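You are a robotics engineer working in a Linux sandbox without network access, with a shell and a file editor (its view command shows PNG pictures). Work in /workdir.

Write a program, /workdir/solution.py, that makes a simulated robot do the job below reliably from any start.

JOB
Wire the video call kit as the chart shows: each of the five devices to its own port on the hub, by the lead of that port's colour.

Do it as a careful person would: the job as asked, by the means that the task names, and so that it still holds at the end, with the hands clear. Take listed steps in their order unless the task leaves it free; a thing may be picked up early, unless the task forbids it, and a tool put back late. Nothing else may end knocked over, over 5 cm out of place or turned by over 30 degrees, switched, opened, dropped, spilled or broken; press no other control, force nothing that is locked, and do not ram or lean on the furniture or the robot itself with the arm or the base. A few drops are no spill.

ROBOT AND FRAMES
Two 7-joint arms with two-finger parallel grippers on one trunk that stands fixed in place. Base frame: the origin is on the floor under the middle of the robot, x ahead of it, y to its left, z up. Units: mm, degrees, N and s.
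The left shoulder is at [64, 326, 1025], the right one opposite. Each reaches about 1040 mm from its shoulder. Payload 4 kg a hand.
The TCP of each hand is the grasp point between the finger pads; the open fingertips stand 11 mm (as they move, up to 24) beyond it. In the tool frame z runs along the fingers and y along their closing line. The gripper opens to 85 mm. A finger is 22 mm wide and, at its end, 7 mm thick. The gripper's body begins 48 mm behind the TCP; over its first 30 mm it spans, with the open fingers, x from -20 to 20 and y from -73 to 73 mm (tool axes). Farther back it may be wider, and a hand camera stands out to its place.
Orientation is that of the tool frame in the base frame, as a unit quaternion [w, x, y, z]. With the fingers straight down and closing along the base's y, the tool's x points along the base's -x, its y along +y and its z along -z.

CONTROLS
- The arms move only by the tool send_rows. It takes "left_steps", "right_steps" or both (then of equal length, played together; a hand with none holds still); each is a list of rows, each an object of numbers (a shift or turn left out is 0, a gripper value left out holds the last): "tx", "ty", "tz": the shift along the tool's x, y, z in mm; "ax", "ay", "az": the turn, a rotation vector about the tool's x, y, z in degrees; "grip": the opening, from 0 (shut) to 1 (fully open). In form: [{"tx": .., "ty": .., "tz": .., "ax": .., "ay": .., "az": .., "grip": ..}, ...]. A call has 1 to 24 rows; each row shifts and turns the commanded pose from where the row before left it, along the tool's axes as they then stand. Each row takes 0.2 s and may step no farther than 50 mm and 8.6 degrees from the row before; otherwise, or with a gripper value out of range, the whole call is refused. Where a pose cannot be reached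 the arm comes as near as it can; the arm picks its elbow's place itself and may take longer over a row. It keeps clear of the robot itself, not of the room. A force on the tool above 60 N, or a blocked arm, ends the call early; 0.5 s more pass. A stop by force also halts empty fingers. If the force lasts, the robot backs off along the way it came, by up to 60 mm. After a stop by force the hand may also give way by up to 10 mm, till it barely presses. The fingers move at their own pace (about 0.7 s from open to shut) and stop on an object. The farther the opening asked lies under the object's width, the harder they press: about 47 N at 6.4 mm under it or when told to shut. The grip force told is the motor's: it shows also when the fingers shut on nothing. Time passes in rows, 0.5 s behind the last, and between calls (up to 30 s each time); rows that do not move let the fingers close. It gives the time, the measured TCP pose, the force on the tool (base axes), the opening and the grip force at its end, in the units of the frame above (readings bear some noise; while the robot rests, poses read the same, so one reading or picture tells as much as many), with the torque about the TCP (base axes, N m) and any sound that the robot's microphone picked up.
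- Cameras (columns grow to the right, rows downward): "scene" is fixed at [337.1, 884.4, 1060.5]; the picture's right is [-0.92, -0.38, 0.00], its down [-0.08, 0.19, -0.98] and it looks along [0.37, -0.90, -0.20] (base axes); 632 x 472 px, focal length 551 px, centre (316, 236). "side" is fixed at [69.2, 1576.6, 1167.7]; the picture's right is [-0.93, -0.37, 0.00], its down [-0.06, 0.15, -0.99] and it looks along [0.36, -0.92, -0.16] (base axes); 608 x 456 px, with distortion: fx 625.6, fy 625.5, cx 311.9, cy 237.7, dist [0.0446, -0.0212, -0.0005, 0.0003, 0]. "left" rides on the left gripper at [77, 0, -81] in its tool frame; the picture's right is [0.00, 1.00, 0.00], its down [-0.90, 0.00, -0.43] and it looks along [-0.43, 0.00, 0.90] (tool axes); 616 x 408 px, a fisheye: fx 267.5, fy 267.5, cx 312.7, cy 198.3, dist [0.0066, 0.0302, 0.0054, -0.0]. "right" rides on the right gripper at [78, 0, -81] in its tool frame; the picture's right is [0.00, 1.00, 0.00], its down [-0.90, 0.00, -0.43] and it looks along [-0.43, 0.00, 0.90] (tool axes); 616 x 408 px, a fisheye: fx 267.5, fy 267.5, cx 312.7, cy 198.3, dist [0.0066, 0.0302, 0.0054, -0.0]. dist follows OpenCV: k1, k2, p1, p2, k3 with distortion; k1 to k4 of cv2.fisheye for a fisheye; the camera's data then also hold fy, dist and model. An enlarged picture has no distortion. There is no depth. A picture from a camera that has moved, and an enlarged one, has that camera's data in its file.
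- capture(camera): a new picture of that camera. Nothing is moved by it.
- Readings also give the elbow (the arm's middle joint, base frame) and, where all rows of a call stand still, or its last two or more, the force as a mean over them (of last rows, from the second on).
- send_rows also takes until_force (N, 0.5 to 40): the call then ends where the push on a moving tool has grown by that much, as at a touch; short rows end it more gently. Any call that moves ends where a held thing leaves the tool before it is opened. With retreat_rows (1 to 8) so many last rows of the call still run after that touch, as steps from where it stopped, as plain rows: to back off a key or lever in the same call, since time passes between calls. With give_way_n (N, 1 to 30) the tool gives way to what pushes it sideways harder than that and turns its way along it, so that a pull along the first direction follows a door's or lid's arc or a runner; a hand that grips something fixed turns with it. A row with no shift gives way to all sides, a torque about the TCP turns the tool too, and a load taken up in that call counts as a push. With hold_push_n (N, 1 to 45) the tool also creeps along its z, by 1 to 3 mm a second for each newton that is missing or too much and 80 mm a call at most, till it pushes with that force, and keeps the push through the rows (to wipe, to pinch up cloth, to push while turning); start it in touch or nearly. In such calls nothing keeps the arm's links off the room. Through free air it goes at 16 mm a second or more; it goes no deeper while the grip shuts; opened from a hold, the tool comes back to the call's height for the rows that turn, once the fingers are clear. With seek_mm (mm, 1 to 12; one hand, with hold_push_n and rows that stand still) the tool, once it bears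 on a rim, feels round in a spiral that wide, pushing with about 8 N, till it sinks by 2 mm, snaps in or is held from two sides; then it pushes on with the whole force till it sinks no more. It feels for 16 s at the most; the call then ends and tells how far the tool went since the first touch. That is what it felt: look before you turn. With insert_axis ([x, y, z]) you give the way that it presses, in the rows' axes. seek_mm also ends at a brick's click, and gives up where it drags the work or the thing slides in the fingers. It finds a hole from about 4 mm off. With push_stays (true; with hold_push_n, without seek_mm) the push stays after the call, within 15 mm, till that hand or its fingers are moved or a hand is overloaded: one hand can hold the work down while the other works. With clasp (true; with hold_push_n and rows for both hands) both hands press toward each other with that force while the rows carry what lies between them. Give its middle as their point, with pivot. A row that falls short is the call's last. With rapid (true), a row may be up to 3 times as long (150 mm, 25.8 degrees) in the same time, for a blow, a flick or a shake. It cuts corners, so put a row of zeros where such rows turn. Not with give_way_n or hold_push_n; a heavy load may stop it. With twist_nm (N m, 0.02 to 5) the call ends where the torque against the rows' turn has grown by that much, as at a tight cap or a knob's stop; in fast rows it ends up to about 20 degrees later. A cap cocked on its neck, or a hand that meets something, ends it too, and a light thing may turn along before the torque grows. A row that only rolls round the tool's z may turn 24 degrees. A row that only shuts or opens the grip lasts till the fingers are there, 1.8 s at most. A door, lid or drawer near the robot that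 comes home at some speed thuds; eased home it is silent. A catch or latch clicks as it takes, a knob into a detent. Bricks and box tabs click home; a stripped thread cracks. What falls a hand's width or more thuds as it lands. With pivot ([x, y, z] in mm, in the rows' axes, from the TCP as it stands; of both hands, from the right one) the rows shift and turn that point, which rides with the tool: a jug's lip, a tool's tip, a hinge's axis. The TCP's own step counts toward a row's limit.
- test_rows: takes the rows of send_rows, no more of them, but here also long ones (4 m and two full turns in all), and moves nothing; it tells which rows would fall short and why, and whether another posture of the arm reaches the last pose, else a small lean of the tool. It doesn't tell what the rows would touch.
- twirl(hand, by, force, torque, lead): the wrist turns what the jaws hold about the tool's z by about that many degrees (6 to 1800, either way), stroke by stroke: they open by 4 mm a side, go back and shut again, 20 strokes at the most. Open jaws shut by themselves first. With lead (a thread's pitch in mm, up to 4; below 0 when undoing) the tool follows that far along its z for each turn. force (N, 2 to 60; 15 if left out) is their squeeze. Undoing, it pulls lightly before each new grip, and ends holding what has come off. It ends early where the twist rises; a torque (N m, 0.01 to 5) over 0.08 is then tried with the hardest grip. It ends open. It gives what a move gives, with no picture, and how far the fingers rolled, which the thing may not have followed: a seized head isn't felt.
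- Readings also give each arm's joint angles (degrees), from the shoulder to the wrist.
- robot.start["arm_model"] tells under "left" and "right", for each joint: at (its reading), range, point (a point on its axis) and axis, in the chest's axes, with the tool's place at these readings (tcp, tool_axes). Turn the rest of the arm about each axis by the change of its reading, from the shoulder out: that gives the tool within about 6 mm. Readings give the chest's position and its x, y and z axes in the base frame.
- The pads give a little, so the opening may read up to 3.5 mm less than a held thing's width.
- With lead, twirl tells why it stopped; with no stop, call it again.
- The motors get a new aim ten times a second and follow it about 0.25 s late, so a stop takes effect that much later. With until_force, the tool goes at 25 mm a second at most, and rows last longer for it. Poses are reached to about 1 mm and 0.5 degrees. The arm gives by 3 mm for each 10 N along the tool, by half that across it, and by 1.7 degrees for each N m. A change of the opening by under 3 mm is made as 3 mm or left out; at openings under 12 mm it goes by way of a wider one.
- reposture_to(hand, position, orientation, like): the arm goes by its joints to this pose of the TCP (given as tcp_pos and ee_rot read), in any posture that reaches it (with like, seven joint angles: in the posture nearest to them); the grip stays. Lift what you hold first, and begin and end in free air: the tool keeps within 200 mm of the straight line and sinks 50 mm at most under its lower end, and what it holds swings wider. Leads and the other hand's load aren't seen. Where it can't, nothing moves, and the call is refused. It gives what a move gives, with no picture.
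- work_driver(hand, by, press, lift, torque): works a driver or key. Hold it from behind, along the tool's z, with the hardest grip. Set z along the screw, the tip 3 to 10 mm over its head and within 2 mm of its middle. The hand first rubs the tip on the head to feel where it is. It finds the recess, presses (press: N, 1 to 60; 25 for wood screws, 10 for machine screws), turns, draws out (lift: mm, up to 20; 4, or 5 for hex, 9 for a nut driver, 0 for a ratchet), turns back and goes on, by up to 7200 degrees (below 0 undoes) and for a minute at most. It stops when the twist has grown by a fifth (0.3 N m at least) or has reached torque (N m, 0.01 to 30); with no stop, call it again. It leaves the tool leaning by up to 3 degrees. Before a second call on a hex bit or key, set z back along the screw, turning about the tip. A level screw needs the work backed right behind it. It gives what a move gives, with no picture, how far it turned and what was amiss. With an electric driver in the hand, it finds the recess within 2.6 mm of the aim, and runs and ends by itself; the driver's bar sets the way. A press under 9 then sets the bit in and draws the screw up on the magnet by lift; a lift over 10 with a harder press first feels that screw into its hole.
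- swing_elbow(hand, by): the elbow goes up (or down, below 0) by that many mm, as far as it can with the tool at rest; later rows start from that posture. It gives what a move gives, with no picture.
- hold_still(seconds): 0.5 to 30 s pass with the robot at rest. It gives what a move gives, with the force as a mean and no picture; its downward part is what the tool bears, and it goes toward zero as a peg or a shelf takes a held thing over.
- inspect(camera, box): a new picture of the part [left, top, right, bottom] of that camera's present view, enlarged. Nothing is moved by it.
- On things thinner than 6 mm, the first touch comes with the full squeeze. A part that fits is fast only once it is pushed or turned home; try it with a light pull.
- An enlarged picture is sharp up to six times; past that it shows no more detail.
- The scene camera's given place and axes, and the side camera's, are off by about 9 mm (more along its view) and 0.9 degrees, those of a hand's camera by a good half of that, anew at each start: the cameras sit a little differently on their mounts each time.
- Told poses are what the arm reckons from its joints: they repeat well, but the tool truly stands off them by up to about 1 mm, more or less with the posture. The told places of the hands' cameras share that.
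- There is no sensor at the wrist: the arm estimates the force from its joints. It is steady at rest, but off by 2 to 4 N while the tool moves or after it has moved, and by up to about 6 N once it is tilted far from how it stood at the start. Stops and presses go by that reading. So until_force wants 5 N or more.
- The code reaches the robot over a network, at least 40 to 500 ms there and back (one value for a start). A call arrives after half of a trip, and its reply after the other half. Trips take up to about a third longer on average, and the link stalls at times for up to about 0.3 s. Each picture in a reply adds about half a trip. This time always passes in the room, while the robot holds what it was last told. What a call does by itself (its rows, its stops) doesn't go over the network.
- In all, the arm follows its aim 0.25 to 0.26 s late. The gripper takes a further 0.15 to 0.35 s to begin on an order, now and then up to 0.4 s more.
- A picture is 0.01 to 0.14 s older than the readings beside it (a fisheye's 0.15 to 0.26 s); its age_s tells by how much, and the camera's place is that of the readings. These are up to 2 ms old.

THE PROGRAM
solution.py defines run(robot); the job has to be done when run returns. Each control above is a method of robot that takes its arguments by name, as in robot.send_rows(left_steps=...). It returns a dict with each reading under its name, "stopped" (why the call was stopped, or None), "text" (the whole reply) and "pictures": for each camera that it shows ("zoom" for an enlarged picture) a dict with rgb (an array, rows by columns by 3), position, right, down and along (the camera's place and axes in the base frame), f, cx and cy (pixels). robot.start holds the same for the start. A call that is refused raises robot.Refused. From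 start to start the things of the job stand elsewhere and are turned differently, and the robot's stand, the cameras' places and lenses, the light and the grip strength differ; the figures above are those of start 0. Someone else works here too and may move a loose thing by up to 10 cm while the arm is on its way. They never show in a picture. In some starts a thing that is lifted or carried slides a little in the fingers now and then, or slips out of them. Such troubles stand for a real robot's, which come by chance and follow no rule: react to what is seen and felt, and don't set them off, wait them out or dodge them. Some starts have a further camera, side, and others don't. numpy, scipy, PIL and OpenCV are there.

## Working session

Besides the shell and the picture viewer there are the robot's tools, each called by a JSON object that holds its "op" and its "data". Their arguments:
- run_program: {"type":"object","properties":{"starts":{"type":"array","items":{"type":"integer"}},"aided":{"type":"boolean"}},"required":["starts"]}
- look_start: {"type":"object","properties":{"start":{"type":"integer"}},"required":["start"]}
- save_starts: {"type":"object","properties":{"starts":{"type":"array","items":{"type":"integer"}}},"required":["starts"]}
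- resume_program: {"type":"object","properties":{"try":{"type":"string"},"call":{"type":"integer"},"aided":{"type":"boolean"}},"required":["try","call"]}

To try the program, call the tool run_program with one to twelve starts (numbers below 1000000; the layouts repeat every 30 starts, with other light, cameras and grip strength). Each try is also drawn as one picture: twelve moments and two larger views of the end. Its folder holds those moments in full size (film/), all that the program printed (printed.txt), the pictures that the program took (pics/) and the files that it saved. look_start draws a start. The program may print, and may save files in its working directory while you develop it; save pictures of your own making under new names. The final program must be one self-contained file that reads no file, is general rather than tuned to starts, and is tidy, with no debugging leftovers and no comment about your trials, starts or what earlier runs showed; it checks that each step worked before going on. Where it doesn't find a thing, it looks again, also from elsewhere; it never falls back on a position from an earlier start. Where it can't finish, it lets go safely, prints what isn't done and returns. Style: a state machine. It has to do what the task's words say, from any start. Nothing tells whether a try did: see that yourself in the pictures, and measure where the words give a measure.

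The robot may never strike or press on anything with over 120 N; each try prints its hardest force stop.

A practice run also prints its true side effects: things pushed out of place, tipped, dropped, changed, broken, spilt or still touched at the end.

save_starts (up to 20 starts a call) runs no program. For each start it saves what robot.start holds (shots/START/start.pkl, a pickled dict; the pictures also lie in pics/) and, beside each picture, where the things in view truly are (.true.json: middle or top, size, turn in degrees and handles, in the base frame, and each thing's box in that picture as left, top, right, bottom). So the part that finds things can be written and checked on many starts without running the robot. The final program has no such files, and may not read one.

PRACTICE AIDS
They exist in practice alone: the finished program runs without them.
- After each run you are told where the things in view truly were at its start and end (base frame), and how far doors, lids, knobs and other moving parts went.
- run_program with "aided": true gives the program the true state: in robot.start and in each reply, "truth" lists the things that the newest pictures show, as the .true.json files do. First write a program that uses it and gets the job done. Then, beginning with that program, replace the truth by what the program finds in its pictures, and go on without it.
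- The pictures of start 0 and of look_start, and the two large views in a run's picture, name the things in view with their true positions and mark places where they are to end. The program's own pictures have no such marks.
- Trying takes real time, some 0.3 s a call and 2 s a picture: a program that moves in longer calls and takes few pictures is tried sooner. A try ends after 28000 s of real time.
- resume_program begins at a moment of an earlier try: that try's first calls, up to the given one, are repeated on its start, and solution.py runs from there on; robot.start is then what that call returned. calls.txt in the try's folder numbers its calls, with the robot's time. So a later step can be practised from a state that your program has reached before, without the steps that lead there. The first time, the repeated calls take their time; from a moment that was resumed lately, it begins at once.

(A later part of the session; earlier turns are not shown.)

{"op": "run_program", "data": {"starts": [330,332,334,335,336,337,338,339,340,341,342,343], "aided": true}}

```text
start 330: the program ran to its end; ended at 2435 s after 1270 calls; force stops 0; side effects: none; picture: runs/016_start330/film.png
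truly, at the start (base frame, mm): blue lead middle [642.0, 183.0, 742.0]; blue plug middle [645.0, 305.0, 745.0], turned -7.0 degrees; blue plug middle [689.0, 299.0, 745.0], turned -8.0 degrees; yellow lead middle [606.0, -246.0, 744.0]; yellow plug middle [540.0, -161.0, 747.0], turned 28.0 degrees; yellow plug middle [577.0, -143.0, 747.0], turned 24.0 degrees; green lead middle [547.0, -9.0, 743.0]; green plug middle [568.0, 108.0, 747.0], turned -21.0 degrees; green plug middle [609.0, 93.0, 747.0], turned -21.0 degrees; red lead middle [543.0, 193.0, 743.0]; red plug middle [551.0, 314.0, 746.0], turned -6.0 degrees; red plug middle [595.0, 309.0, 746.0], turned -6.0 degrees; white lead middle [652.0, -173.0, 743.0]; white plug middle [641.0, -6.0, 746.0], turned -6.0 degrees; white plug middle [682.0, -24.0, 746.0], turned 0.0 degrees
truly, at the end (base frame, mm): blue lead middle [581.0, 298.0, 757.0]; blue plug middle [689.0, 448.0, 782.0], turned -86.0 degrees; blue plug middle [689.0, 154.0, 782.0], turned -91.0 degrees; yellow lead middle [604.0, 259.0, 762.0]; yellow plug middle [692.0, 198.0, 782.0], turned -90.0 degrees; yellow plug middle [691.0, 317.0, 782.0], turned -90.0 degrees; green lead middle [589.0, 11.0, 756.0]; green plug middle [691.0, 109.0, 782.0], turned -89.0 degrees; green plug middle [691.0, -90.0, 782.0], turned -91.0 degrees; red lead middle [619.0, -84.0, 779.0]; red plug middle [692.0, 21.0, 782.0], turned -89.0 degrees; red plug middle [692.0, -208.0, 782.0], turned -70.0 degrees; white lead middle [590.0, -133.0, 759.0]; white plug middle [689.0, -335.0, 782.0], turned -92.0 degrees; white plug middle [689.0, 65.0, 782.0], turned 90.0 degrees

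start 332: the program ran to its end; ended at 2665 s after 1133 calls; force stops 0; side effects: none; picture: runs/016_start332/film.png
truly, at the start (base frame, mm): blue lead middle [667.0, 171.0, 742.0]; blue plug middle [638.0, 301.0, 745.0], turned 10.0 degrees; blue plug middle [682.0, 309.0, 745.0], turned 10.0 degrees; yellow lead middle [626.0, -281.0, 743.0]; yellow plug middle [588.0, -182.0, 747.0], turned 9.0 degrees; yellow plug middle [631.0, -175.0, 747.0], turned 9.0 degrees; green lead middle [588.0, -14.0, 743.0]; green plug middle [571.0, 102.0, 747.0], turned 4.0 degrees; green plug middle [615.0, 105.0, 747.0], turned 4.0 degrees; red lead middle [546.0, 348.0, 743.0]; red plug middle [584.0, 467.0, 746.0], turned -28.0 degrees; red plug middle [622.0, 446.0, 746.0], turned -28.0 degrees; white lead middle [678.0, -217.0, 773.0]; white plug middle [621.0, -81.0, 746.0], turned 17.0 degrees; white plug middle [663.0, -68.0, 746.0], turned 17.0 degrees
truly, at the end (base frame, mm): blue lead middle [580.0, 307.0, 760.0]; blue plug middle [689.0, 449.0, 782.0], turned -88.0 degrees; blue plug middle [689.0, 154.0, 783.0], turned -91.0 degrees; yellow lead middle [591.0, 257.0, 765.0]; yellow plug middle [691.0, 318.0, 782.0], turned -90.0 degrees; yellow plug middle [691.0, 198.0, 782.0], turned -90.0 degrees; green lead middle [586.0, 13.0, 761.0]; green plug middle [691.0, 109.0, 782.0], turned -90.0 degrees; green plug middle [691.0, -90.0, 782.0], turned -90.0 degrees; red lead middle [585.0, -95.0, 760.0]; red plug middle [692.0, 22.0, 782.0], turned -90.0 degrees; red plug middle [692.0, -208.0, 782.0], turned -90.0 degrees; white lead middle [627.0, -218.0, 760.0]; white plug middle [560.0, -283.0, 751.0], turned -137.0 degrees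; white plug middle [643.0, -64.0, 750.0], turned 138.0 degrees
Not done: 2 of the white lead's plugs are not in their ports.

start 334: the program ran to its end; ended at 2668 s after 1106 calls; force stops 0; side effects: none; picture: runs/016_start334/film.png
truly, at the start (base frame, mm): blue lead middle [598.0, 329.0, 742.0]; blue plug middle [640.0, 460.0, 745.0], turned -27.0 degrees; blue plug middle [679.0, 439.0, 745.0], turned -27.0 degrees; yellow lead middle [595.0, -201.0, 743.0]; yellow plug middle [540.0, -109.0, 747.0], turned 19.0 degrees; yellow plug middle [582.0, -96.0, 747.0], turned 19.0 degrees; green lead middle [563.0, 3.0, 743.0]; green plug middle [528.0, 118.0, 747.0], turned 6.0 degrees; green plug middle [572.0, 123.0, 747.0], turned 6.0 degrees; red lead middle [510.0, 269.0, 742.0]; red plug middle [523.0, 393.0, 746.0], turned -16.0 degrees; red plug middle [565.0, 381.0, 746.0], turned -16.0 degrees; white lead middle [572.0, -151.0, 747.0]; white plug middle [640.0, -13.0, 746.0], turned -30.0 degrees; white plug middle [678.0, -35.0, 746.0], turned -31.0 degrees
truly, at the end (base frame, mm): blue lead middle [602.0, 351.0, 761.0]; blue plug middle [689.0, 204.0, 782.0], turned -92.0 degrees; blue plug middle [689.0, 499.0, 782.0], turned -88.0 degrees; yellow lead middle [592.0, 307.0, 767.0]; yellow plug middle [691.0, 248.0, 782.0], turned 89.0 degrees; yellow plug middle [692.0, 368.0, 782.0], turned 90.0 degrees; green lead middle [589.0, 54.0, 788.0]; green plug middle [691.0, 159.0, 782.0], turned -88.0 degrees; green plug middle [691.0, -41.0, 782.0], turned -88.0 degrees; red lead middle [662.0, -58.0, 779.0]; red plug middle [692.0, 71.0, 782.0], turned -89.0 degrees; red plug middle [692.0, -158.0, 782.0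], turned -91.0 degrees; white lead middle [503.0, -273.0, 643.0]; white plug middle [470.0, -280.0, 380.0], turned -52.0 degrees; white plug middle [689.0, -285.0, 783.0], turned 90.0 degrees

start 335: the program ran to its end; ended at 1682 s after 722 calls; force stops 0; side effects: none; picture: runs/016_start335/film.png
truly, at the start (base frame, mm): blue lead middle [620.0, 220.0, 742.0]; blue plug middle [603.0, 357.0, 745.0], turned -2.0 degrees; blue plug middle [647.0, 355.0, 745.0], turned -2.0 degrees; yellow lead middle [556.0, -243.0, 743.0]; yellow plug middle [544.0, -136.0, 747.0], turned -6.0 degrees; yellow plug middle [588.0, -141.0, 747.0], turned -6.0 degrees; green lead middle [616.0, -24.0, 743.0]; green plug middle [575.0, 89.0, 747.0], turned 9.0 degrees; green plug middle [619.0, 96.0, 747.0], turned 9.0 degrees; red lead middle [577.0, 390.0, 743.0]; red plug middle [607.0, 510.0, 746.0], turned -21.0 degrees; red plug middle [648.0, 494.0, 746.0], turned -21.0 degrees; white lead middle [630.0, -193.0, 743.0]; white plug middle [620.0, -34.0, 747.0], turned -4.0 degrees; white plug middle [663.0, -36.0, 746.0], turned -4.0 degrees
truly, at the end (base frame, mm): blue lead middle [591.0, 300.0, 761.0]; blue plug middle [689.0, 448.0, 782.0], turned -86.0 degrees; blue plug middle [689.0, 154.0, 782.0], turned -92.0 degrees; yellow lead middle [591.0, 258.0, 766.0]; yellow plug middle [692.0, 318.0, 782.0], turned -90.0 degrees; yellow plug middle [691.0, 198.0, 782.0], turned -90.0 degrees; green lead middle [632.0, -10.0, 766.0]; green plug middle [692.0, 109.0, 782.0], turned -90.0 degrees; green plug middle [691.0, -90.0, 782.0], turned -91.0 degrees; red lead middle [585.0, -89.0, 764.0]; red plug middle [692.0, 22.0,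 782.0], turned -90.0 degrees; red plug middle [692.0, -208.0, 783.0], turned -90.0 degrees; white lead middle [575.0, -135.0, 760.0]; white plug middle [689.0, -335.0, 782.0], turned 89.0 degrees; white plug middle [689.0, 65.0, 782.0], turned 90.0 degrees

start 336: the program ran to its end; ended at 1318 s after 513 calls; force stops 0; side effects: none; picture: runs/016_start336/film.png
truly, at the start (base frame, mm): blue lead middle [630.0, 174.0, 743.0]; blue plug middle [613.0, 292.0, 745.0], turned -15.0 degrees; blue plug middle [655.0, 281.0, 745.0], turned -15.0 degrees; yellow lead middle [597.0, -197.0, 743.0]; yellow plug middle [544.0, -104.0, 747.0], turned 18.0 degrees; yellow plug middle [586.0, -91.0, 747.0], turned 18.0 degrees; green lead middle [548.0, -21.0, 743.0]; green plug middle [523.0, 69.0, 747.0], turned -12.0 degrees; green plug middle [566.0, 59.0, 747.0], turned -12.0 degrees; red lead middle [590.0, 340.0, 743.0]; red plug middle [626.0, 458.0, 746.0], turned -24.0 degrees; red plug middle [666.0, 440.0, 746.0], turned -24.0 degrees; white lead middle [637.0, -75.0, 743.0]; white plug middle [641.0, 88.0, 746.0], turned -22.0 degrees; white plug middle [682.0, 72.0, 746.0], turned -22.0 degrees
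truly, at the end (base frame, mm): blue lead middle [591.0, 290.0, 756.0]; blue plug middle [689.0, 449.0, 783.0], turned -88.0 degrees; blue plug middle [689.0, 154.0, 782.0], turned -92.0 degrees; yellow lead middle [630.0, 289.0, 807.0]; yellow plug middle [691.0, 198.0, 782.0], turned -92.0 degrees; yellow plug middle [692.0, 318.0, 782.0], turned -90.0 degrees; green lead middle [602.0, -6.0, 759.0]; green plug middle [691.0, 109.0, 782.0], turned -89.0 degrees; green plug middle [691.0, -90.0, 782.0], turned -90.0 degrees; red lead middle [584.0, -93.0, 766.0]; red plug middle [692.0, 21.0, 782.0], turned -89.0 degrees; red plug middle [692.0, -208.0, 782.0], turned -91.0 degrees; white lead middle [576.0, -139.0, 755.0]; white plug middle [689.0, 66.0, 782.0], turned -90.0 degrees; white plug middle [689.0, -335.0, 782.0], turned -90.0 degrees

start 337: the program ran to its end; ended at 1737 s after 689 calls; force stops 0; side effects: none; picture: runs/016_start337/film.png
truly, at the start (base frame, mm): blue lead middle [575.0, 308.0, 742.0]; blue plug middle [624.0, 436.0, 745.0], turned -30.0 degrees; blue plug middle [662.0, 413.0, 745.0], turned -30.0 degrees; yellow lead middle [593.0, -200.0, 743.0]; yellow plug middle [532.0, -112.0, 747.0], turned 23.0 degrees; yellow plug middle [572.0, -95.0, 747.0], turned 23.0 degrees; green lead middle [559.0, -1.0, 743.0]; green plug middle [515.0, 101.0, 747.0], turned 15.0 degrees; green plug middle [558.0, 112.0, 747.0], turned 15.0 degrees; red lead middle [637.0, 403.0, 746.0]; red plug middle [599.0, 520.0, 746.0], turned 7.0 degrees; red plug middle [642.0, 526.0, 746.0], turned 7.0 degrees; white lead middle [614.0, -30.0, 746.0]; white plug middle [620.0, 128.0, 746.0], turned -12.0 degrees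; white plug middle [664.0, 119.0, 746.0], turned -12.0 degrees
truly, at the end (base frame, mm): blue lead middle [600.0, 354.0, 762.0]; blue plug middle [686.0, 205.0, 781.0], turned -94.0 degrees; blue plug middle [689.0, 500.0, 783.0], turned -90.0 degrees; yellow lead middle [591.0, 311.0, 767.0]; yellow plug middle [692.0, 368.0, 782.0], turned -89.0 degrees; yellow plug middle [692.0, 248.0, 782.0], turned -90.0 degrees; green lead middle [591.0, 72.0, 758.0]; green plug middle [691.0, 159.0, 782.0], turned -89.0 degrees; green plug middle [691.0, -40.0, 782.0], turned -91.0 degrees; red lead middle [584.0, -44.0, 763.0]; red plug middle [692.0, 72.0, 782.0], turned -90.0 degrees; red plug middle [692.0, -158.0, 782.0], turned -91.0 degrees; white lead middle [641.0, -79.0, 755.0]; white plug middle [690.0, 116.0, 782.0], turned 90.0 degrees; white plug middle [689.0, -285.0, 782.0], turned -90.0 degrees

start 338: the program ran to its end; ended at 1809 s after 966 calls; force stops 0; side effects: none; picture: runs/016_start338/film.png
truly, at the start (base frame, mm): blue lead middle [616.0, 143.0, 742.0]; blue plug middle [562.0, 272.0, 745.0], turned 1.0 degrees; blue plug middle [606.0, 273.0, 745.0], turned 1.0 degrees; yellow lead middle [563.0, -296.0, 743.0]; yellow plug middle [516.0, -200.0, 747.0], turned 14.0 degrees; yellow plug middle [558.0, -189.0, 747.0], turned 14.0 degrees; green lead middle [546.0, -60.0, 743.0]; green plug middle [564.0, 58.0, 747.0], turned -19.0 degrees; green plug middle [606.0, 43.0, 747.0], turned -19.0 degrees; red lead middle [678.0, 340.0, 748.0]; red plug middle [635.0, 443.0, 746.0], turned 33.0 degrees; red plug middle [671.0, 467.0, 746.0], turned 33.0 degrees; white lead middle [659.0, -189.0, 742.0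]; white plug middle [640.0, -39.0, 746.0], turned 14.0 degrees; white plug middle [682.0, -28.0, 746.0], turned 14.0 degrees
truly, at the end (base frame, mm): blue lead middle [581.0, 246.0, 762.0]; blue plug middle [689.0, 399.0, 783.0], turned -87.0 degrees; blue plug middle [689.0, 104.0, 782.0], turned -91.0 degrees; yellow lead middle [591.0, 208.0, 765.0]; yellow plug middle [691.0, 268.0, 783.0], turned -90.0 degrees; yellow plug middle [691.0, 148.0, 782.0], turned -90.0 degrees; green lead middle [587.0, -37.0, 758.0]; green plug middle [691.0, 60.0, 782.0], turned -89.0 degrees; green plug middle [691.0, -140.0, 782.0], turned -91.0 degrees; red lead middle [586.0, -131.0, 763.0]; red plug middle [692.0, -28.0, 782.0], turned -89.0 degrees; red plug middle [692.0, -258.0, 782.0], turned -91.0 degrees; white lead middle [603.0, -185.0, 759.0]; white plug middle [689.0, -384.0, 782.0], turned -92.0 degrees; white plug middle [689.0, 16.0, 783.0], turned -89.0 degrees

start 339: the program ran to its end; ended at 1844 s after 718 calls; force stops 0; side effects: call yellow lead a on the floor; call yellow lead b on the floor; picture: runs/016_start339/film.png
truly, at the start (base frame, mm): blue lead middle [652.0, 188.0, 742.0]; blue plug middle [643.0, 318.0, 745.0], turned 7.0 degrees; blue plug middle [686.0, 323.0, 745.0], turned 7.0 degrees; yellow lead middle [625.0, -243.0, 743.0]; yellow plug middle [592.0, -141.0, 747.0], turned 6.0 degrees; yellow plug middle [635.0, -136.0, 747.0], turned 6.0 degrees; green lead middle [571.0, -42.0, 743.0]; green plug middle [590.0, 68.0, 747.0], turned -6.0 degrees; green plug middle [634.0, 63.0, 747.0], turned -6.0 degrees; red lead middle [501.0, 320.0, 742.0]; red plug middle [541.0, 439.0, 746.0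], turned -29.0 degrees; red plug middle [579.0, 417.0, 746.0], turned -29.0 degrees; white lead middle [650.0, -170.0, 743.0]; white plug middle [614.0, -25.0, 746.0], turned 24.0 degrees; white plug middle [654.0, -7.0, 746.0], turned 24.0 degrees
truly, at the end (base frame, mm): blue lead middle [605.0, 251.0, 763.0]; blue plug middle [689.0, 104.0, 782.0], turned -92.0 degrees; blue plug middle [689.0, 400.0, 783.0], turned -90.0 degrees; yellow lead middle [326.0, -381.0, 6.0]; yellow plug middle [459.0, -447.0, 9.0], turned 76.0 degrees; yellow plug middle [322.0, -232.0, 7.0], turned 174.0 degrees; green lead middle [591.0, -43.0, 777.0]; green plug middle [691.0, -140.0, 782.0], turned -90.0 degrees; green plug middle [692.0, 60.0, 782.0], turned 90.0 degrees; red lead middle [585.0, -145.0, 762.0]; red plug middle [692.0, -28.0, 782.0], turned -90.0 degrees; red plug middle [692.0, -258.0, 782.0], turned -90.0 degrees; white lead middle [598.0, -185.0, 769.0]; white plug middle [689.0, 15.0, 782.0], turned 91.0 degrees; white plug middle [689.0, -385.0, 782.0], turned 89.0 degrees
Not done: 2 of the yellow lead's plugs are not in their ports.

start 340: the program ran to its end; ended at 1754 s after 631 calls; force stops 0; side effects: none; picture: runs/016_start340/film.png
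truly, at the start (base frame, mm): blue lead middle [641.0, 278.0, 742.0]; blue plug middle [633.0, 415.0, 745.0], turned -6.0 degrees; blue plug middle [677.0, 410.0, 745.0], turned -6.0 degrees; yellow lead middle [529.0, -207.0, 743.0]; yellow plug middle [508.0, -102.0, 747.0], turned -1.0 degrees; yellow plug middle [552.0, -103.0, 747.0], turned -1.0 degrees; green lead middle [604.0, 61.0, 743.0]; green plug middle [549.0, 167.0, 747.0], turned 17.0 degrees; green plug middle [591.0, 180.0, 747.0], turned 17.0 degrees; red lead middle [612.0, 403.0, 743.0]; red plug middle [594.0, 503.0, 746.0], turned 32.0 degrees; red plug middle [632.0, 526.0, 746.0], turned 32.0 degrees; white lead middle [652.0, -35.0, 743.0]; white plug middle [641.0, 119.0, 746.0], turned 7.0 degrees; white plug middle [685.0, 124.0, 746.0], turned 7.0 degrees
truly, at the end (base frame, mm): blue lead middle [597.0, 351.0, 769.0]; blue plug middle [689.0, 204.0, 782.0], turned -91.0 degrees; blue plug middle [690.0, 500.0, 782.0], turned -90.0 degrees; yellow lead middle [608.0, 296.0, 766.0]; yellow plug middle [692.0, 248.0, 782.0], turned -90.0 degrees; yellow plug middle [692.0, 367.0, 782.0], turned -89.0 degrees; green lead middle [630.0, 49.0, 770.0]; green plug middle [691.0, 159.0, 782.0], turned -90.0 degrees; green plug middle [691.0, -40.0, 782.0], turned -90.0 degrees; red lead middle [593.0, -30.0, 757.0]; red plug middle [692.0, 72.0, 782.0], turned -90.0 degrees; red plug middle [692.0, -158.0, 782.0], turned -90.0 degrees; white lead middle [603.0, -65.0, 766.0]; white plug middle [690.0, 116.0, 782.0], turned -90.0 degrees; white plug middle [689.0, -285.0, 782.0], turned 90.0 degrees

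start 341: the program ran to its end; ended at 1830 s after 752 calls; force stops 0; side effects: none; picture: runs/016_start341/film.png
truly, at the start (base frame, mm): blue lead middle [626.0, 162.0, 742.0]; blue plug middle [621.0, 302.0, 745.0], turned -24.0 degrees; blue plug middle [662.0, 285.0, 745.0], turned -24.0 degrees; yellow lead middle [531.0, -218.0, 743.0]; yellow plug middle [508.0, -113.0, 747.0], turned 0.0 degrees; yellow plug middle [552.0, -113.0, 747.0], turned 0.0 degrees; green lead middle [591.0, 13.0, 743.0]; green plug middle [552.0, 124.0, 747.0], turned 15.0 degrees; green plug middle [595.0, 135.0, 747.0], turned 15.0 degrees; red lead middle [597.0, 368.0, 743.0]; red plug middle [572.0, 475.0, 746.0], turned 25.0 degrees; red plug middle [611.0, 494.0, 746.0], turned 25.0 degrees; white lead middle [645.0, -127.0, 742.0]; white plug middle [627.0, 32.0, 746.0], turned -2.0 degrees; white plug middle [671.0, 31.0, 746.0], turned -2.0 degrees
truly, at the end (base frame, mm): blue lead middle [602.0, 304.0, 772.0]; blue plug middle [690.0, 154.0, 782.0], turned -90.0 degrees; blue plug middle [690.0, 450.0, 782.0], turned -90.0 degrees; yellow lead middle [529.0, 315.0, 728.0]; yellow plug middle [462.0, 323.0, 587.0], turned 16.0 degrees; yellow plug middle [692.0, 318.0, 782.0], turned -90.0 degrees; green lead middle [635.0, -31.0, 771.0]; green plug middle [691.0, 109.0, 782.0], turned -89.0 degrees; green plug middle [691.0, -91.0, 782.0], turned -89.0 degrees; red lead middle [605.0, -97.0, 765.0]; red plug middle [692.0, -208.0, 782.0], turned -90.0 degrees; red plug middle [692.0, 22.0, 782.0], turned -90.0 degrees; white lead middle [534.0, -319.0, 752.0]; white plug middle [637.0, -295.0, 752.0], turned -25.0 degrees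; white plug middle [689.0, -335.0, 783.0], turned 91.0 degrees
Not done: 1 of the yellow lead's plugs are not in their ports.

start 342: the program ran to its end; ended at 2707 s after 1021 calls; force stops 0; side effects: none; picture: runs/016_start342/film.png
truly, at the start (base frame, mm): blue lead middle [639.0, 277.0, 742.0]; blue plug middle [639.0, 417.0, 745.0], turned -18.0 degrees; blue plug middle [681.0, 403.0, 745.0], turned -19.0 degrees; yellow lead middle [535.0, -149.0, 743.0]; yellow plug middle [543.0, -42.0, 747.0], turned -16.0 degrees; yellow plug middle [585.0, -54.0, 747.0], turned -16.0 degrees; green lead middle [572.0, 71.0, 743.0]; green plug middle [556.0, 190.0, 747.0], turned -2.0 degrees; green plug middle [600.0, 188.0, 747.0], turned -5.0 degrees; red lead middle [643.0, 473.0, 743.0]; red plug middle [647.0, 565.0, 746.0], turned 29.0 degrees; red plug middle [685.0, 586.0, 746.0], turned 28.0 degrees; white lead middle [641.0, -53.0, 742.0]; white plug middle [611.0, 103.0, 746.0], turned 2.0 degrees; white plug middle [653.0, 106.0, 746.0], turned 4.0 degrees
truly, at the end (base frame, mm): blue lead middle [601.0, 401.0, 763.0]; blue plug middle [689.0, 254.0, 782.0], turned -91.0 degrees; blue plug middle [690.0, 550.0, 782.0], turned -90.0 degrees; yellow lead middle [592.0, 358.0, 761.0]; yellow plug middle [692.0, 418.0, 782.0], turned -89.0 degrees; yellow plug middle [692.0, 298.0, 782.0], turned -90.0 degrees; green lead middle [588.0, 107.0, 760.0]; green plug middle [691.0, 209.0, 782.0], turned -90.0 degrees; green plug middle [691.0, 10.0, 782.0], turned -91.0 degrees; red lead middle [546.0, 18.0, 753.0]; red plug middle [685.0, 121.0, 781.0], turned -87.0 degrees; red plug middle [555.0, -152.0, 746.0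], turned -106.0 degrees; white lead middle [600.0, -35.0, 760.0]; white plug middle [689.0, -234.0, 782.0], turned -93.0 degrees; white plug middle [689.0, 165.0, 782.0], turned -89.0 degrees
Not done: 2 of the red lead's plugs are not in their ports.

start 343: the program ran to its end; ended at 1502 s after 584 calls; force stops 0; side effects: none; picture: runs/016_start343/film.png
truly, at the start (base frame, mm): blue lead middle [616.0, 243.0, 742.0]; blue plug middle [623.0, 384.0, 745.0], turned -25.0 degrees; blue plug middle [663.0, 365.0, 745.0], turned -25.0 degrees; yellow lead middle [521.0, -201.0, 743.0]; yellow plug middle [526.0, -94.0, 747.0], turned -15.0 degrees; yellow plug middle [568.0, -105.0, 747.0], turned -15.0 degrees; green lead middle [526.0, 54.0, 743.0]; green plug middle [532.0, 174.0, 747.0], turned -13.0 degrees; green plug middle [574.0, 164.0, 747.0], turned -13.0 degrees; red lead middle [631.0, 444.0, 743.0]; red plug middle [648.0, 542.0, 746.0], turned 14.0 degrees; red plug middle [690.0, 552.0, 746.0], turned 14.0 degrees; white lead middle [628.0, -44.0, 742.0]; white plug middle [644.0, 115.0, 746.0], turned -14.0 degrees; white plug middle [687.0, 105.0, 746.0], turned -14.0 degrees
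truly, at the end (base frame, mm): blue lead middle [580.0, 296.0, 760.0]; blue plug middle [689.0, 448.0, 782.0], turned -86.0 degrees; blue plug middle [689.0, 154.0, 782.0], turned -90.0 degrees; yellow lead middle [604.0, 259.0, 763.0]; yellow plug middle [692.0, 198.0, 782.0], turned -90.0 degrees; yellow plug middle [692.0, 318.0, 782.0], turned -90.0 degrees; green lead middle [610.0, 7.0, 778.0]; green plug middle [691.0, 109.0, 782.0], turned -89.0 degrees; green plug middle [691.0, -90.0, 782.0], turned 90.0 degrees; red lead middle [590.0, -83.0, 758.0]; red plug middle [692.0, 22.0, 782.0], turned -90.0 degrees; red plug middle [692.0, -208.0, 782.0], turned -90.0 degrees; white lead middle [599.0, -134.0, 757.0]; white plug middle [689.0, -335.0, 782.0], turned -92.0 degrees; white plug middle [689.0, 65.0, 782.0], turned 91.0 degrees
```

```bash
cd /workdir; wc -l src/*.py; ls runs | tail -20; cat lg; cat src/p1_base.py
```

```text
   18 src/dev.py
  300 src/p1_base.py
  199 src/p2_kit.py
  268 src/p3_vision.py
  355 src/p4_plan.py
  384 src/p5_job.py
   72 src/x_collect.py
   35 src/x_seek.py
   13 src/x_side.py
 1644 total
012_start65
012_start96
013_start0
014_start0
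015_start220
015_start251
015_start65
015_start96
016_start330
016_start332
016_start334
016_start335
016_start336
016_start337
016_start338
016_start339
016_start340
016_start341
016_start342
016_start343
#!/bin/bash
# compact log: lg run [from-time] [to-time]
awk -v a=${2:-0} -v b=${3:-999999} '$1>=a && $1<=b' runs/$1/log.txt | grep -vE '^ *[0-9]+ +(\.|pic|== (CHOOSE|AIM|INSERT|RELEASE|GRASP|LOOK|CARRY)|plug|wide)' | awk '{k=$2; if(k=="plan"&&last=="plan")next; last=k; print}' | sed 's/np.float64//g; s/  */ /g' | cut -c1-${W:-170}
"""Wire a video call kit: every lead joins the two ports that bear its colour.

Lengths are in mm and angles in degrees, in the base frame. A plug's frame has its origin in the
middle of the body, x toward the nose and z up. The ports stand in a row and face the robot.
"""
from collections import Counter, namedtuple
from enum import Enum, auto
from functools import lru_cache, partial
from itertools import product

import cv2
import numpy as np
from scipy.optimize import least_squares
from scipy.spatial.transform import Rotation

Shape = namedtuple("Shape", "colour kind width height nose nose_width")
SHAPES = {shape.colour: shape for shape in (
    Shape("red", "round", 12, 12, 14, 3.5),
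    Shape("green", "flat", 16, 14, 13, 11.7),
    Shape("blue", "flat", 17, 11, 9, 12),
    Shape("yellow", "flat", 16, 14, 13, 11.7),
    Shape("white", "flat", 21, 12, 9, 14),
)}
COLOURS = list(SHAPES)
BODY, RELIEF, CORD = 30.0, 10.0, 4.0   # lengths of a plug's body and strain relief; cord diameter
FRAME = np.array([30.0, 22.0])         # the coloured frame round a port
PORT_HEIGHT = 41.8                     # of the ports over the table
KIT_HEIGHT = 135.0                     # of the tallest front among the devices
SLACK = 210.0                          # by which a cord is longer than the way between its ports
FULL_OPENING = 85.0
TIP = 24.0                             # nearly shut fingertips beyond the TCP
X, Y, Z = np.eye(3)


# ---------------------------------------------------------------- geometry

def unit(v):
    return v / (np.linalg.norm(v, axis=-1, keepdims=True) + 1e-12)


def turn(vector):
    """The rotation matrix of a rotation vector."""
    return Rotation.from_rotvec(vector, degrees=True).as_matrix()


def turn_between(a, b):
    """The rotation vector, in a's axes, that takes a to b."""
    return Rotation.from_matrix(a.T @ b).as_rotvec(degrees=True)


def wrap(angle):
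    return (angle + 180) % 360 - 180


def heading(v):
    return np.degrees(np.arctan2(v[1], v[0]))


def tool_axes(yaw=0.0, tilt=0.0, lean=0.0):
    """Fingers down, camera behind them; tilted back toward the camera, leant to the right."""
    return turn(yaw * Z) @ turn(lean * X) @ turn(-tilt * Y) @ np.diag([-1.0, 1.0, -1.0])


def grid(*axes):
    return np.stack(np.meshgrid(*axes, indexing="ij"), -1).reshape(-1, len(axes))


class View:
    """A camera's place and lens, with its picture if it has one."""

    def __init__(self, data):
        self.rgb = data.get("rgb")
        self.position = np.array(data["position"], float)
        u, _, v = np.linalg.svd(np.array([data["right"], data["down"], data["along"]], float).T)
        self.axes = u @ v
        self.focal = data["f"]
        self.centre = np.array([data["cx"], data["cy"]], float)
        self.fisheye = data["dist"] if data.get("model") == "fisheye" else None
        self.blind = []

    def placed(self, position, axes):
        view = object.__new__(View)
        view.__dict__.update(self.__dict__, position=position, axes=axes)
        return view

    def corrected(self, error):
        """This view, shifted and turned in its own axes by a mounting error."""
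        return self.placed(self.position + self.axes @ error[:3], self.axes @ turn(error[3:]))

    def project(self, points):
        c = (points - self.position) @ self.axes
        if self.fisheye is None:
            return self.centre + self.focal * c[..., :2] / np.maximum(c[..., 2:], 1e-3)
        angle = np.arctan2(np.linalg.norm(c[..., :2], axis=-1, keepdims=True), c[..., 2:])
        radius = angle * np.polyval([*self.fisheye[::-1], 1], angle ** 2)
        return self.centre + self.focal * radius * unit(c[..., :2])

    def sees(self, points, margin=0):
        pixels = self.project(points)
        return ((pixels > margin) & (pixels < np.array(self.rgb.shape[1::-1]) - margin)).all(-1)

    def silhouette(self, points):
        return cv2.convexHull(self.project(points).astype(np.float32))

    def within(self, silhouette, points, margin=0.0):
        return np.array([cv2.pointPolygonTest(silhouette, pixel, True) > -margin
                         for pixel in self.project(points).tolist()], bool)

    def sample(self, image, points):
        """The image's values at a two-dimensional array of points."""
        pixels = np.clip(self.project(points) - 0.5, -9, 9999).astype(np.float32)
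        return cv2.remap(image, pixels, None, cv2.INTER_LINEAR)


# ---------------------------------------------------------------- arms

class Arm:
    """One arm with its gripper and camera. Rows continue from the aim, so the aim is tracked."""

    def __init__(self, robot, name, readings):
        self.robot, self.name, self.readings = robot, name, readings
        self.side = 1 if name == "left" else -1
        self.read_model(readings["arm_model"][name])
        self.aim = self.pose
        position, axes = self.pose
        lens = View(readings["pictures"][name])
        self.mount = lens.placed(axes.T @ (lens.position - position), axes.T @ lens.axes)
        self.mount_error = np.zeros(6)

    def read_model(self, model):
        """Link lengths and joint senses, from the arm stretched out with all joints at zero."""
        chest = np.array(self.readings["chest axes"]).T
        origin = np.array(self.readings["chest position"])
        points = np.array([*model["point"], model["tcp"]]) @ chest.T + origin
        axes = unit(np.array([*model["axis"], *model["tool_axes"]]) @ chest.T)
        for i, angle in enumerate(model["at"]):
            back = turn(-angle * axes[i])
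            points[i + 1:] = (points[i + 1:] - points[i]) @ back.T + points[i]
            axes[i + 1:] = axes[i + 1:] @ back.T
        self.shoulder = np.array([*points[0, :2], points[1, 2]])
        self.upper, self.fore, self.hand = np.diff(points[1::2, 2])
        self.sense = np.ones(7)
        self.sense[::2] = np.sign(axes[:7:2, 2])
        self.zero_axes = axes[7:].T
        self.limits = np.array(model["range"]) + [4, -4]

    @property
    def pose(self):
        w, x, y, z = self.readings[self.name + "_ee_rot"]
        return (np.array(self.readings[self.name + "_tcp_pos"], float),
                Rotation.from_quat([x, y, z, w]).as_matrix())

    @property
    def joints(self):
        return np.array(self.readings[self.name + "_joint angles"])

    @property
    def flipped(self):
        return bool(self.joints[5] < 0)

    @property
    def force(self):
        return np.array(self.readings[self.name + "_ft_force"])

    @property
    def opening(self):
        return self.readings[self.name + "_grip_width"]

    @property
    def heard(self):
        return str(self.readings.get("heard", ""))

    def spare_reach(self, position, axes):
        wrist = position - self.hand * axes[:, 2]
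        return self.upper + self.fore - np.linalg.norm(wrist - self.shoulder)

    def posture(self, position, axes, flipped, swivels=(45, 60, 30, 75)):
        """Joint angles for a pose, elbow up and out; None if it is out of reach."""
        if self.spare_reach(position, axes) < 8:
            return None
        wrist = position - self.hand * axes[:, 2] - self.shoulder
        distance, toward = np.linalg.norm(wrist), unit(wrist)
        along = (self.upper ** 2 - self.fore ** 2 + distance ** 2) / (2 * distance)
        up = unit(Z - toward[2] * toward) * np.sqrt(max(self.upper ** 2 - along ** 2, 0))
        for swivel in swivels:
            elbow = along * toward + turn(-self.side * swivel * toward) @ up
            frame, angles = np.eye(3), []
            for link in (elbow, wrist - elbow, axes[:, 2]):
                v = frame.T @ unit(link)
                angles += [heading(v), np.degrees(np.arccos(np.clip(v[2], -1, 1)))]
                frame = frame @ turn(angles[-2] * Z) @ turn(angles[-1] * Y)
            angles.append(heading((frame.T @ axes @ self.zero_axes.T)[:, 0]))
            if flipped:
                angles[4:] = angles[4] + 180, -angles[5], angles[6] + 180
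            angles = wrap(np.array(angles) * self.sense)
            if (angles > self.limits[:, 0]).all() and (angles < self.limits[:, 1]).all():
                return angles
        return None

    def can_follow(self, poses, flipped):
        """Whether the arm reaches all along these poses with its wrist this way round."""
        if any(self.spare_reach(*pose) < 12 for pose in poses):
            return False
        last = None
        for (position, axes), (goal, goal_axes) in zip(poses, poses[1:]):
            rotation = turn_between(axes, goal_axes)
            for share in np.linspace(0, 1, int(np.linalg.norm(rotation) / 25) + 2):
                angles = self.posture(position + share * (goal - position),
                                      axes @ turn(share * rotation), flipped)
                if angles is None or (last is not None and np.abs(angles - last).max() > 180):
                    return False
                last = angles
        return True

    def arrived(self, within=4.0):
        (position, axes), (aim, aim_axes) = self.pose, self.aim
        return (np.linalg.norm(position - aim) < within
                and np.linalg.norm(turn_between(axes, aim_axes)) < within)

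    def jump(self, position, axes, flipped=None):
        """Go through free air by the joints; the wrist stays as it is unless told or forced."""
        for flip in ((self.flipped, not self.flipped) if flipped is None else (flipped,)):
            like = self.posture(position, axes, flip)
            if like is None:
                continue
            x, y, z, w = Rotation.from_matrix(axes).as_quat().tolist()
            try:
                self.readings = self.robot.reposture_to(
                    hand=self.name, position=position.tolist(), orientation=[w, x, y, z],
                    like=like.tolist())
            except self.robot.Refused as refusal:
                log("refused", self.name, position, refusal)  #DEV
                continue
            self.aim = self.pose if self.readings["stopped"] else (position, axes)
            log_arm("jump", self)  #DEV
            return not self.readings["stopped"] and self.arrived()
        return False

    def send(self, rows, **options):
        self.readings = self.robot.send_rows(**{self.name + "_steps": rows}, **options)
        if self.readings["stopped"]:
            self.aim = self.pose
        log_arm("rows %d %s" % (len(rows), options or ""), self)  #DEV
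        return not self.readings["stopped"]

    def move(self, *poses, step=40.0, opening=None, **options):
        """Move along straight lines through the poses. False if the move was stopped."""
        rows, aims = [], []
        position, axes = self.aim
        for goal, goal_axes in poses:
            shift, rotation = goal - position, turn_between(axes, goal_axes)
            count = int(max(np.linalg.norm(shift) / step, np.linalg.norm(rotation) / 8)) + 1
            for _ in range(count):
                values = (np.r_[axes.T @ shift, rotation] / count).tolist()
                rows.append(dict(zip(("tx", "ty", "tz", "ax", "ay", "az"), values)))
                position, axes = position + shift / count, axes @ turn(rotation / count)
                aims.append((position, axes))
        if opening is not None:
            rows[0]["grip"] = float(opening / FULL_OPENING)
        for first in range(0, len(rows), 24):
            self.aim = aims[first:first + 24][-1]
            if not self.send(rows[first:first + 24], **options):
                return False
        return True

    def shift(self, by, **options):
        return self.move((self.aim[0] + by, self.aim[1]), **options)

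    def grip(self, opening):
        self.send([{"grip": float(opening / FULL_OPENING)}])
        return self.opening

    def rest(self, seconds=0.5):
        self.readings = self.robot.hold_still(seconds=seconds)

    def camera(self, position, axes):
        """The hand camera as it stands with the tool at this pose."""
        told = self.mount.placed(position + axes @ self.mount.position, axes @ self.mount.axes)
        return told.corrected(self.mount_error)

    def facing(self, target, axes, distance, pitch=0.0):
        """The TCP's place from which the camera sees the target so far ahead of its middle."""
        camera = self.camera(np.zeros(3), axes)
        return target - distance * camera.axes @ turn(-pitch * X)[:, 2] - camera.position

    def zoom(self, points):
        """An enlarged picture of the points, with the camera's place as told; None if unseen."""
        pixels = self.camera(*self.pose).project(points)
        size = self.mount.rgb.shape[1::-1]
        low, high = np.clip(pixels.min(0), 0, size), np.clip(pixels.max(0), 0, size)
        if min(high - low) < 12:
            return None
        box = [int(v) for v in (*low, *np.ceil(high))]
        reply = self.robot.inspect(camera=self.name, box=box)
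        keep(self, reply)  #DEV
        return View(reply["pictures"]["zoom"])

    def look(self, points):
        view = self.zoom(points)
        return view and view.corrected(self.mount_error)
```

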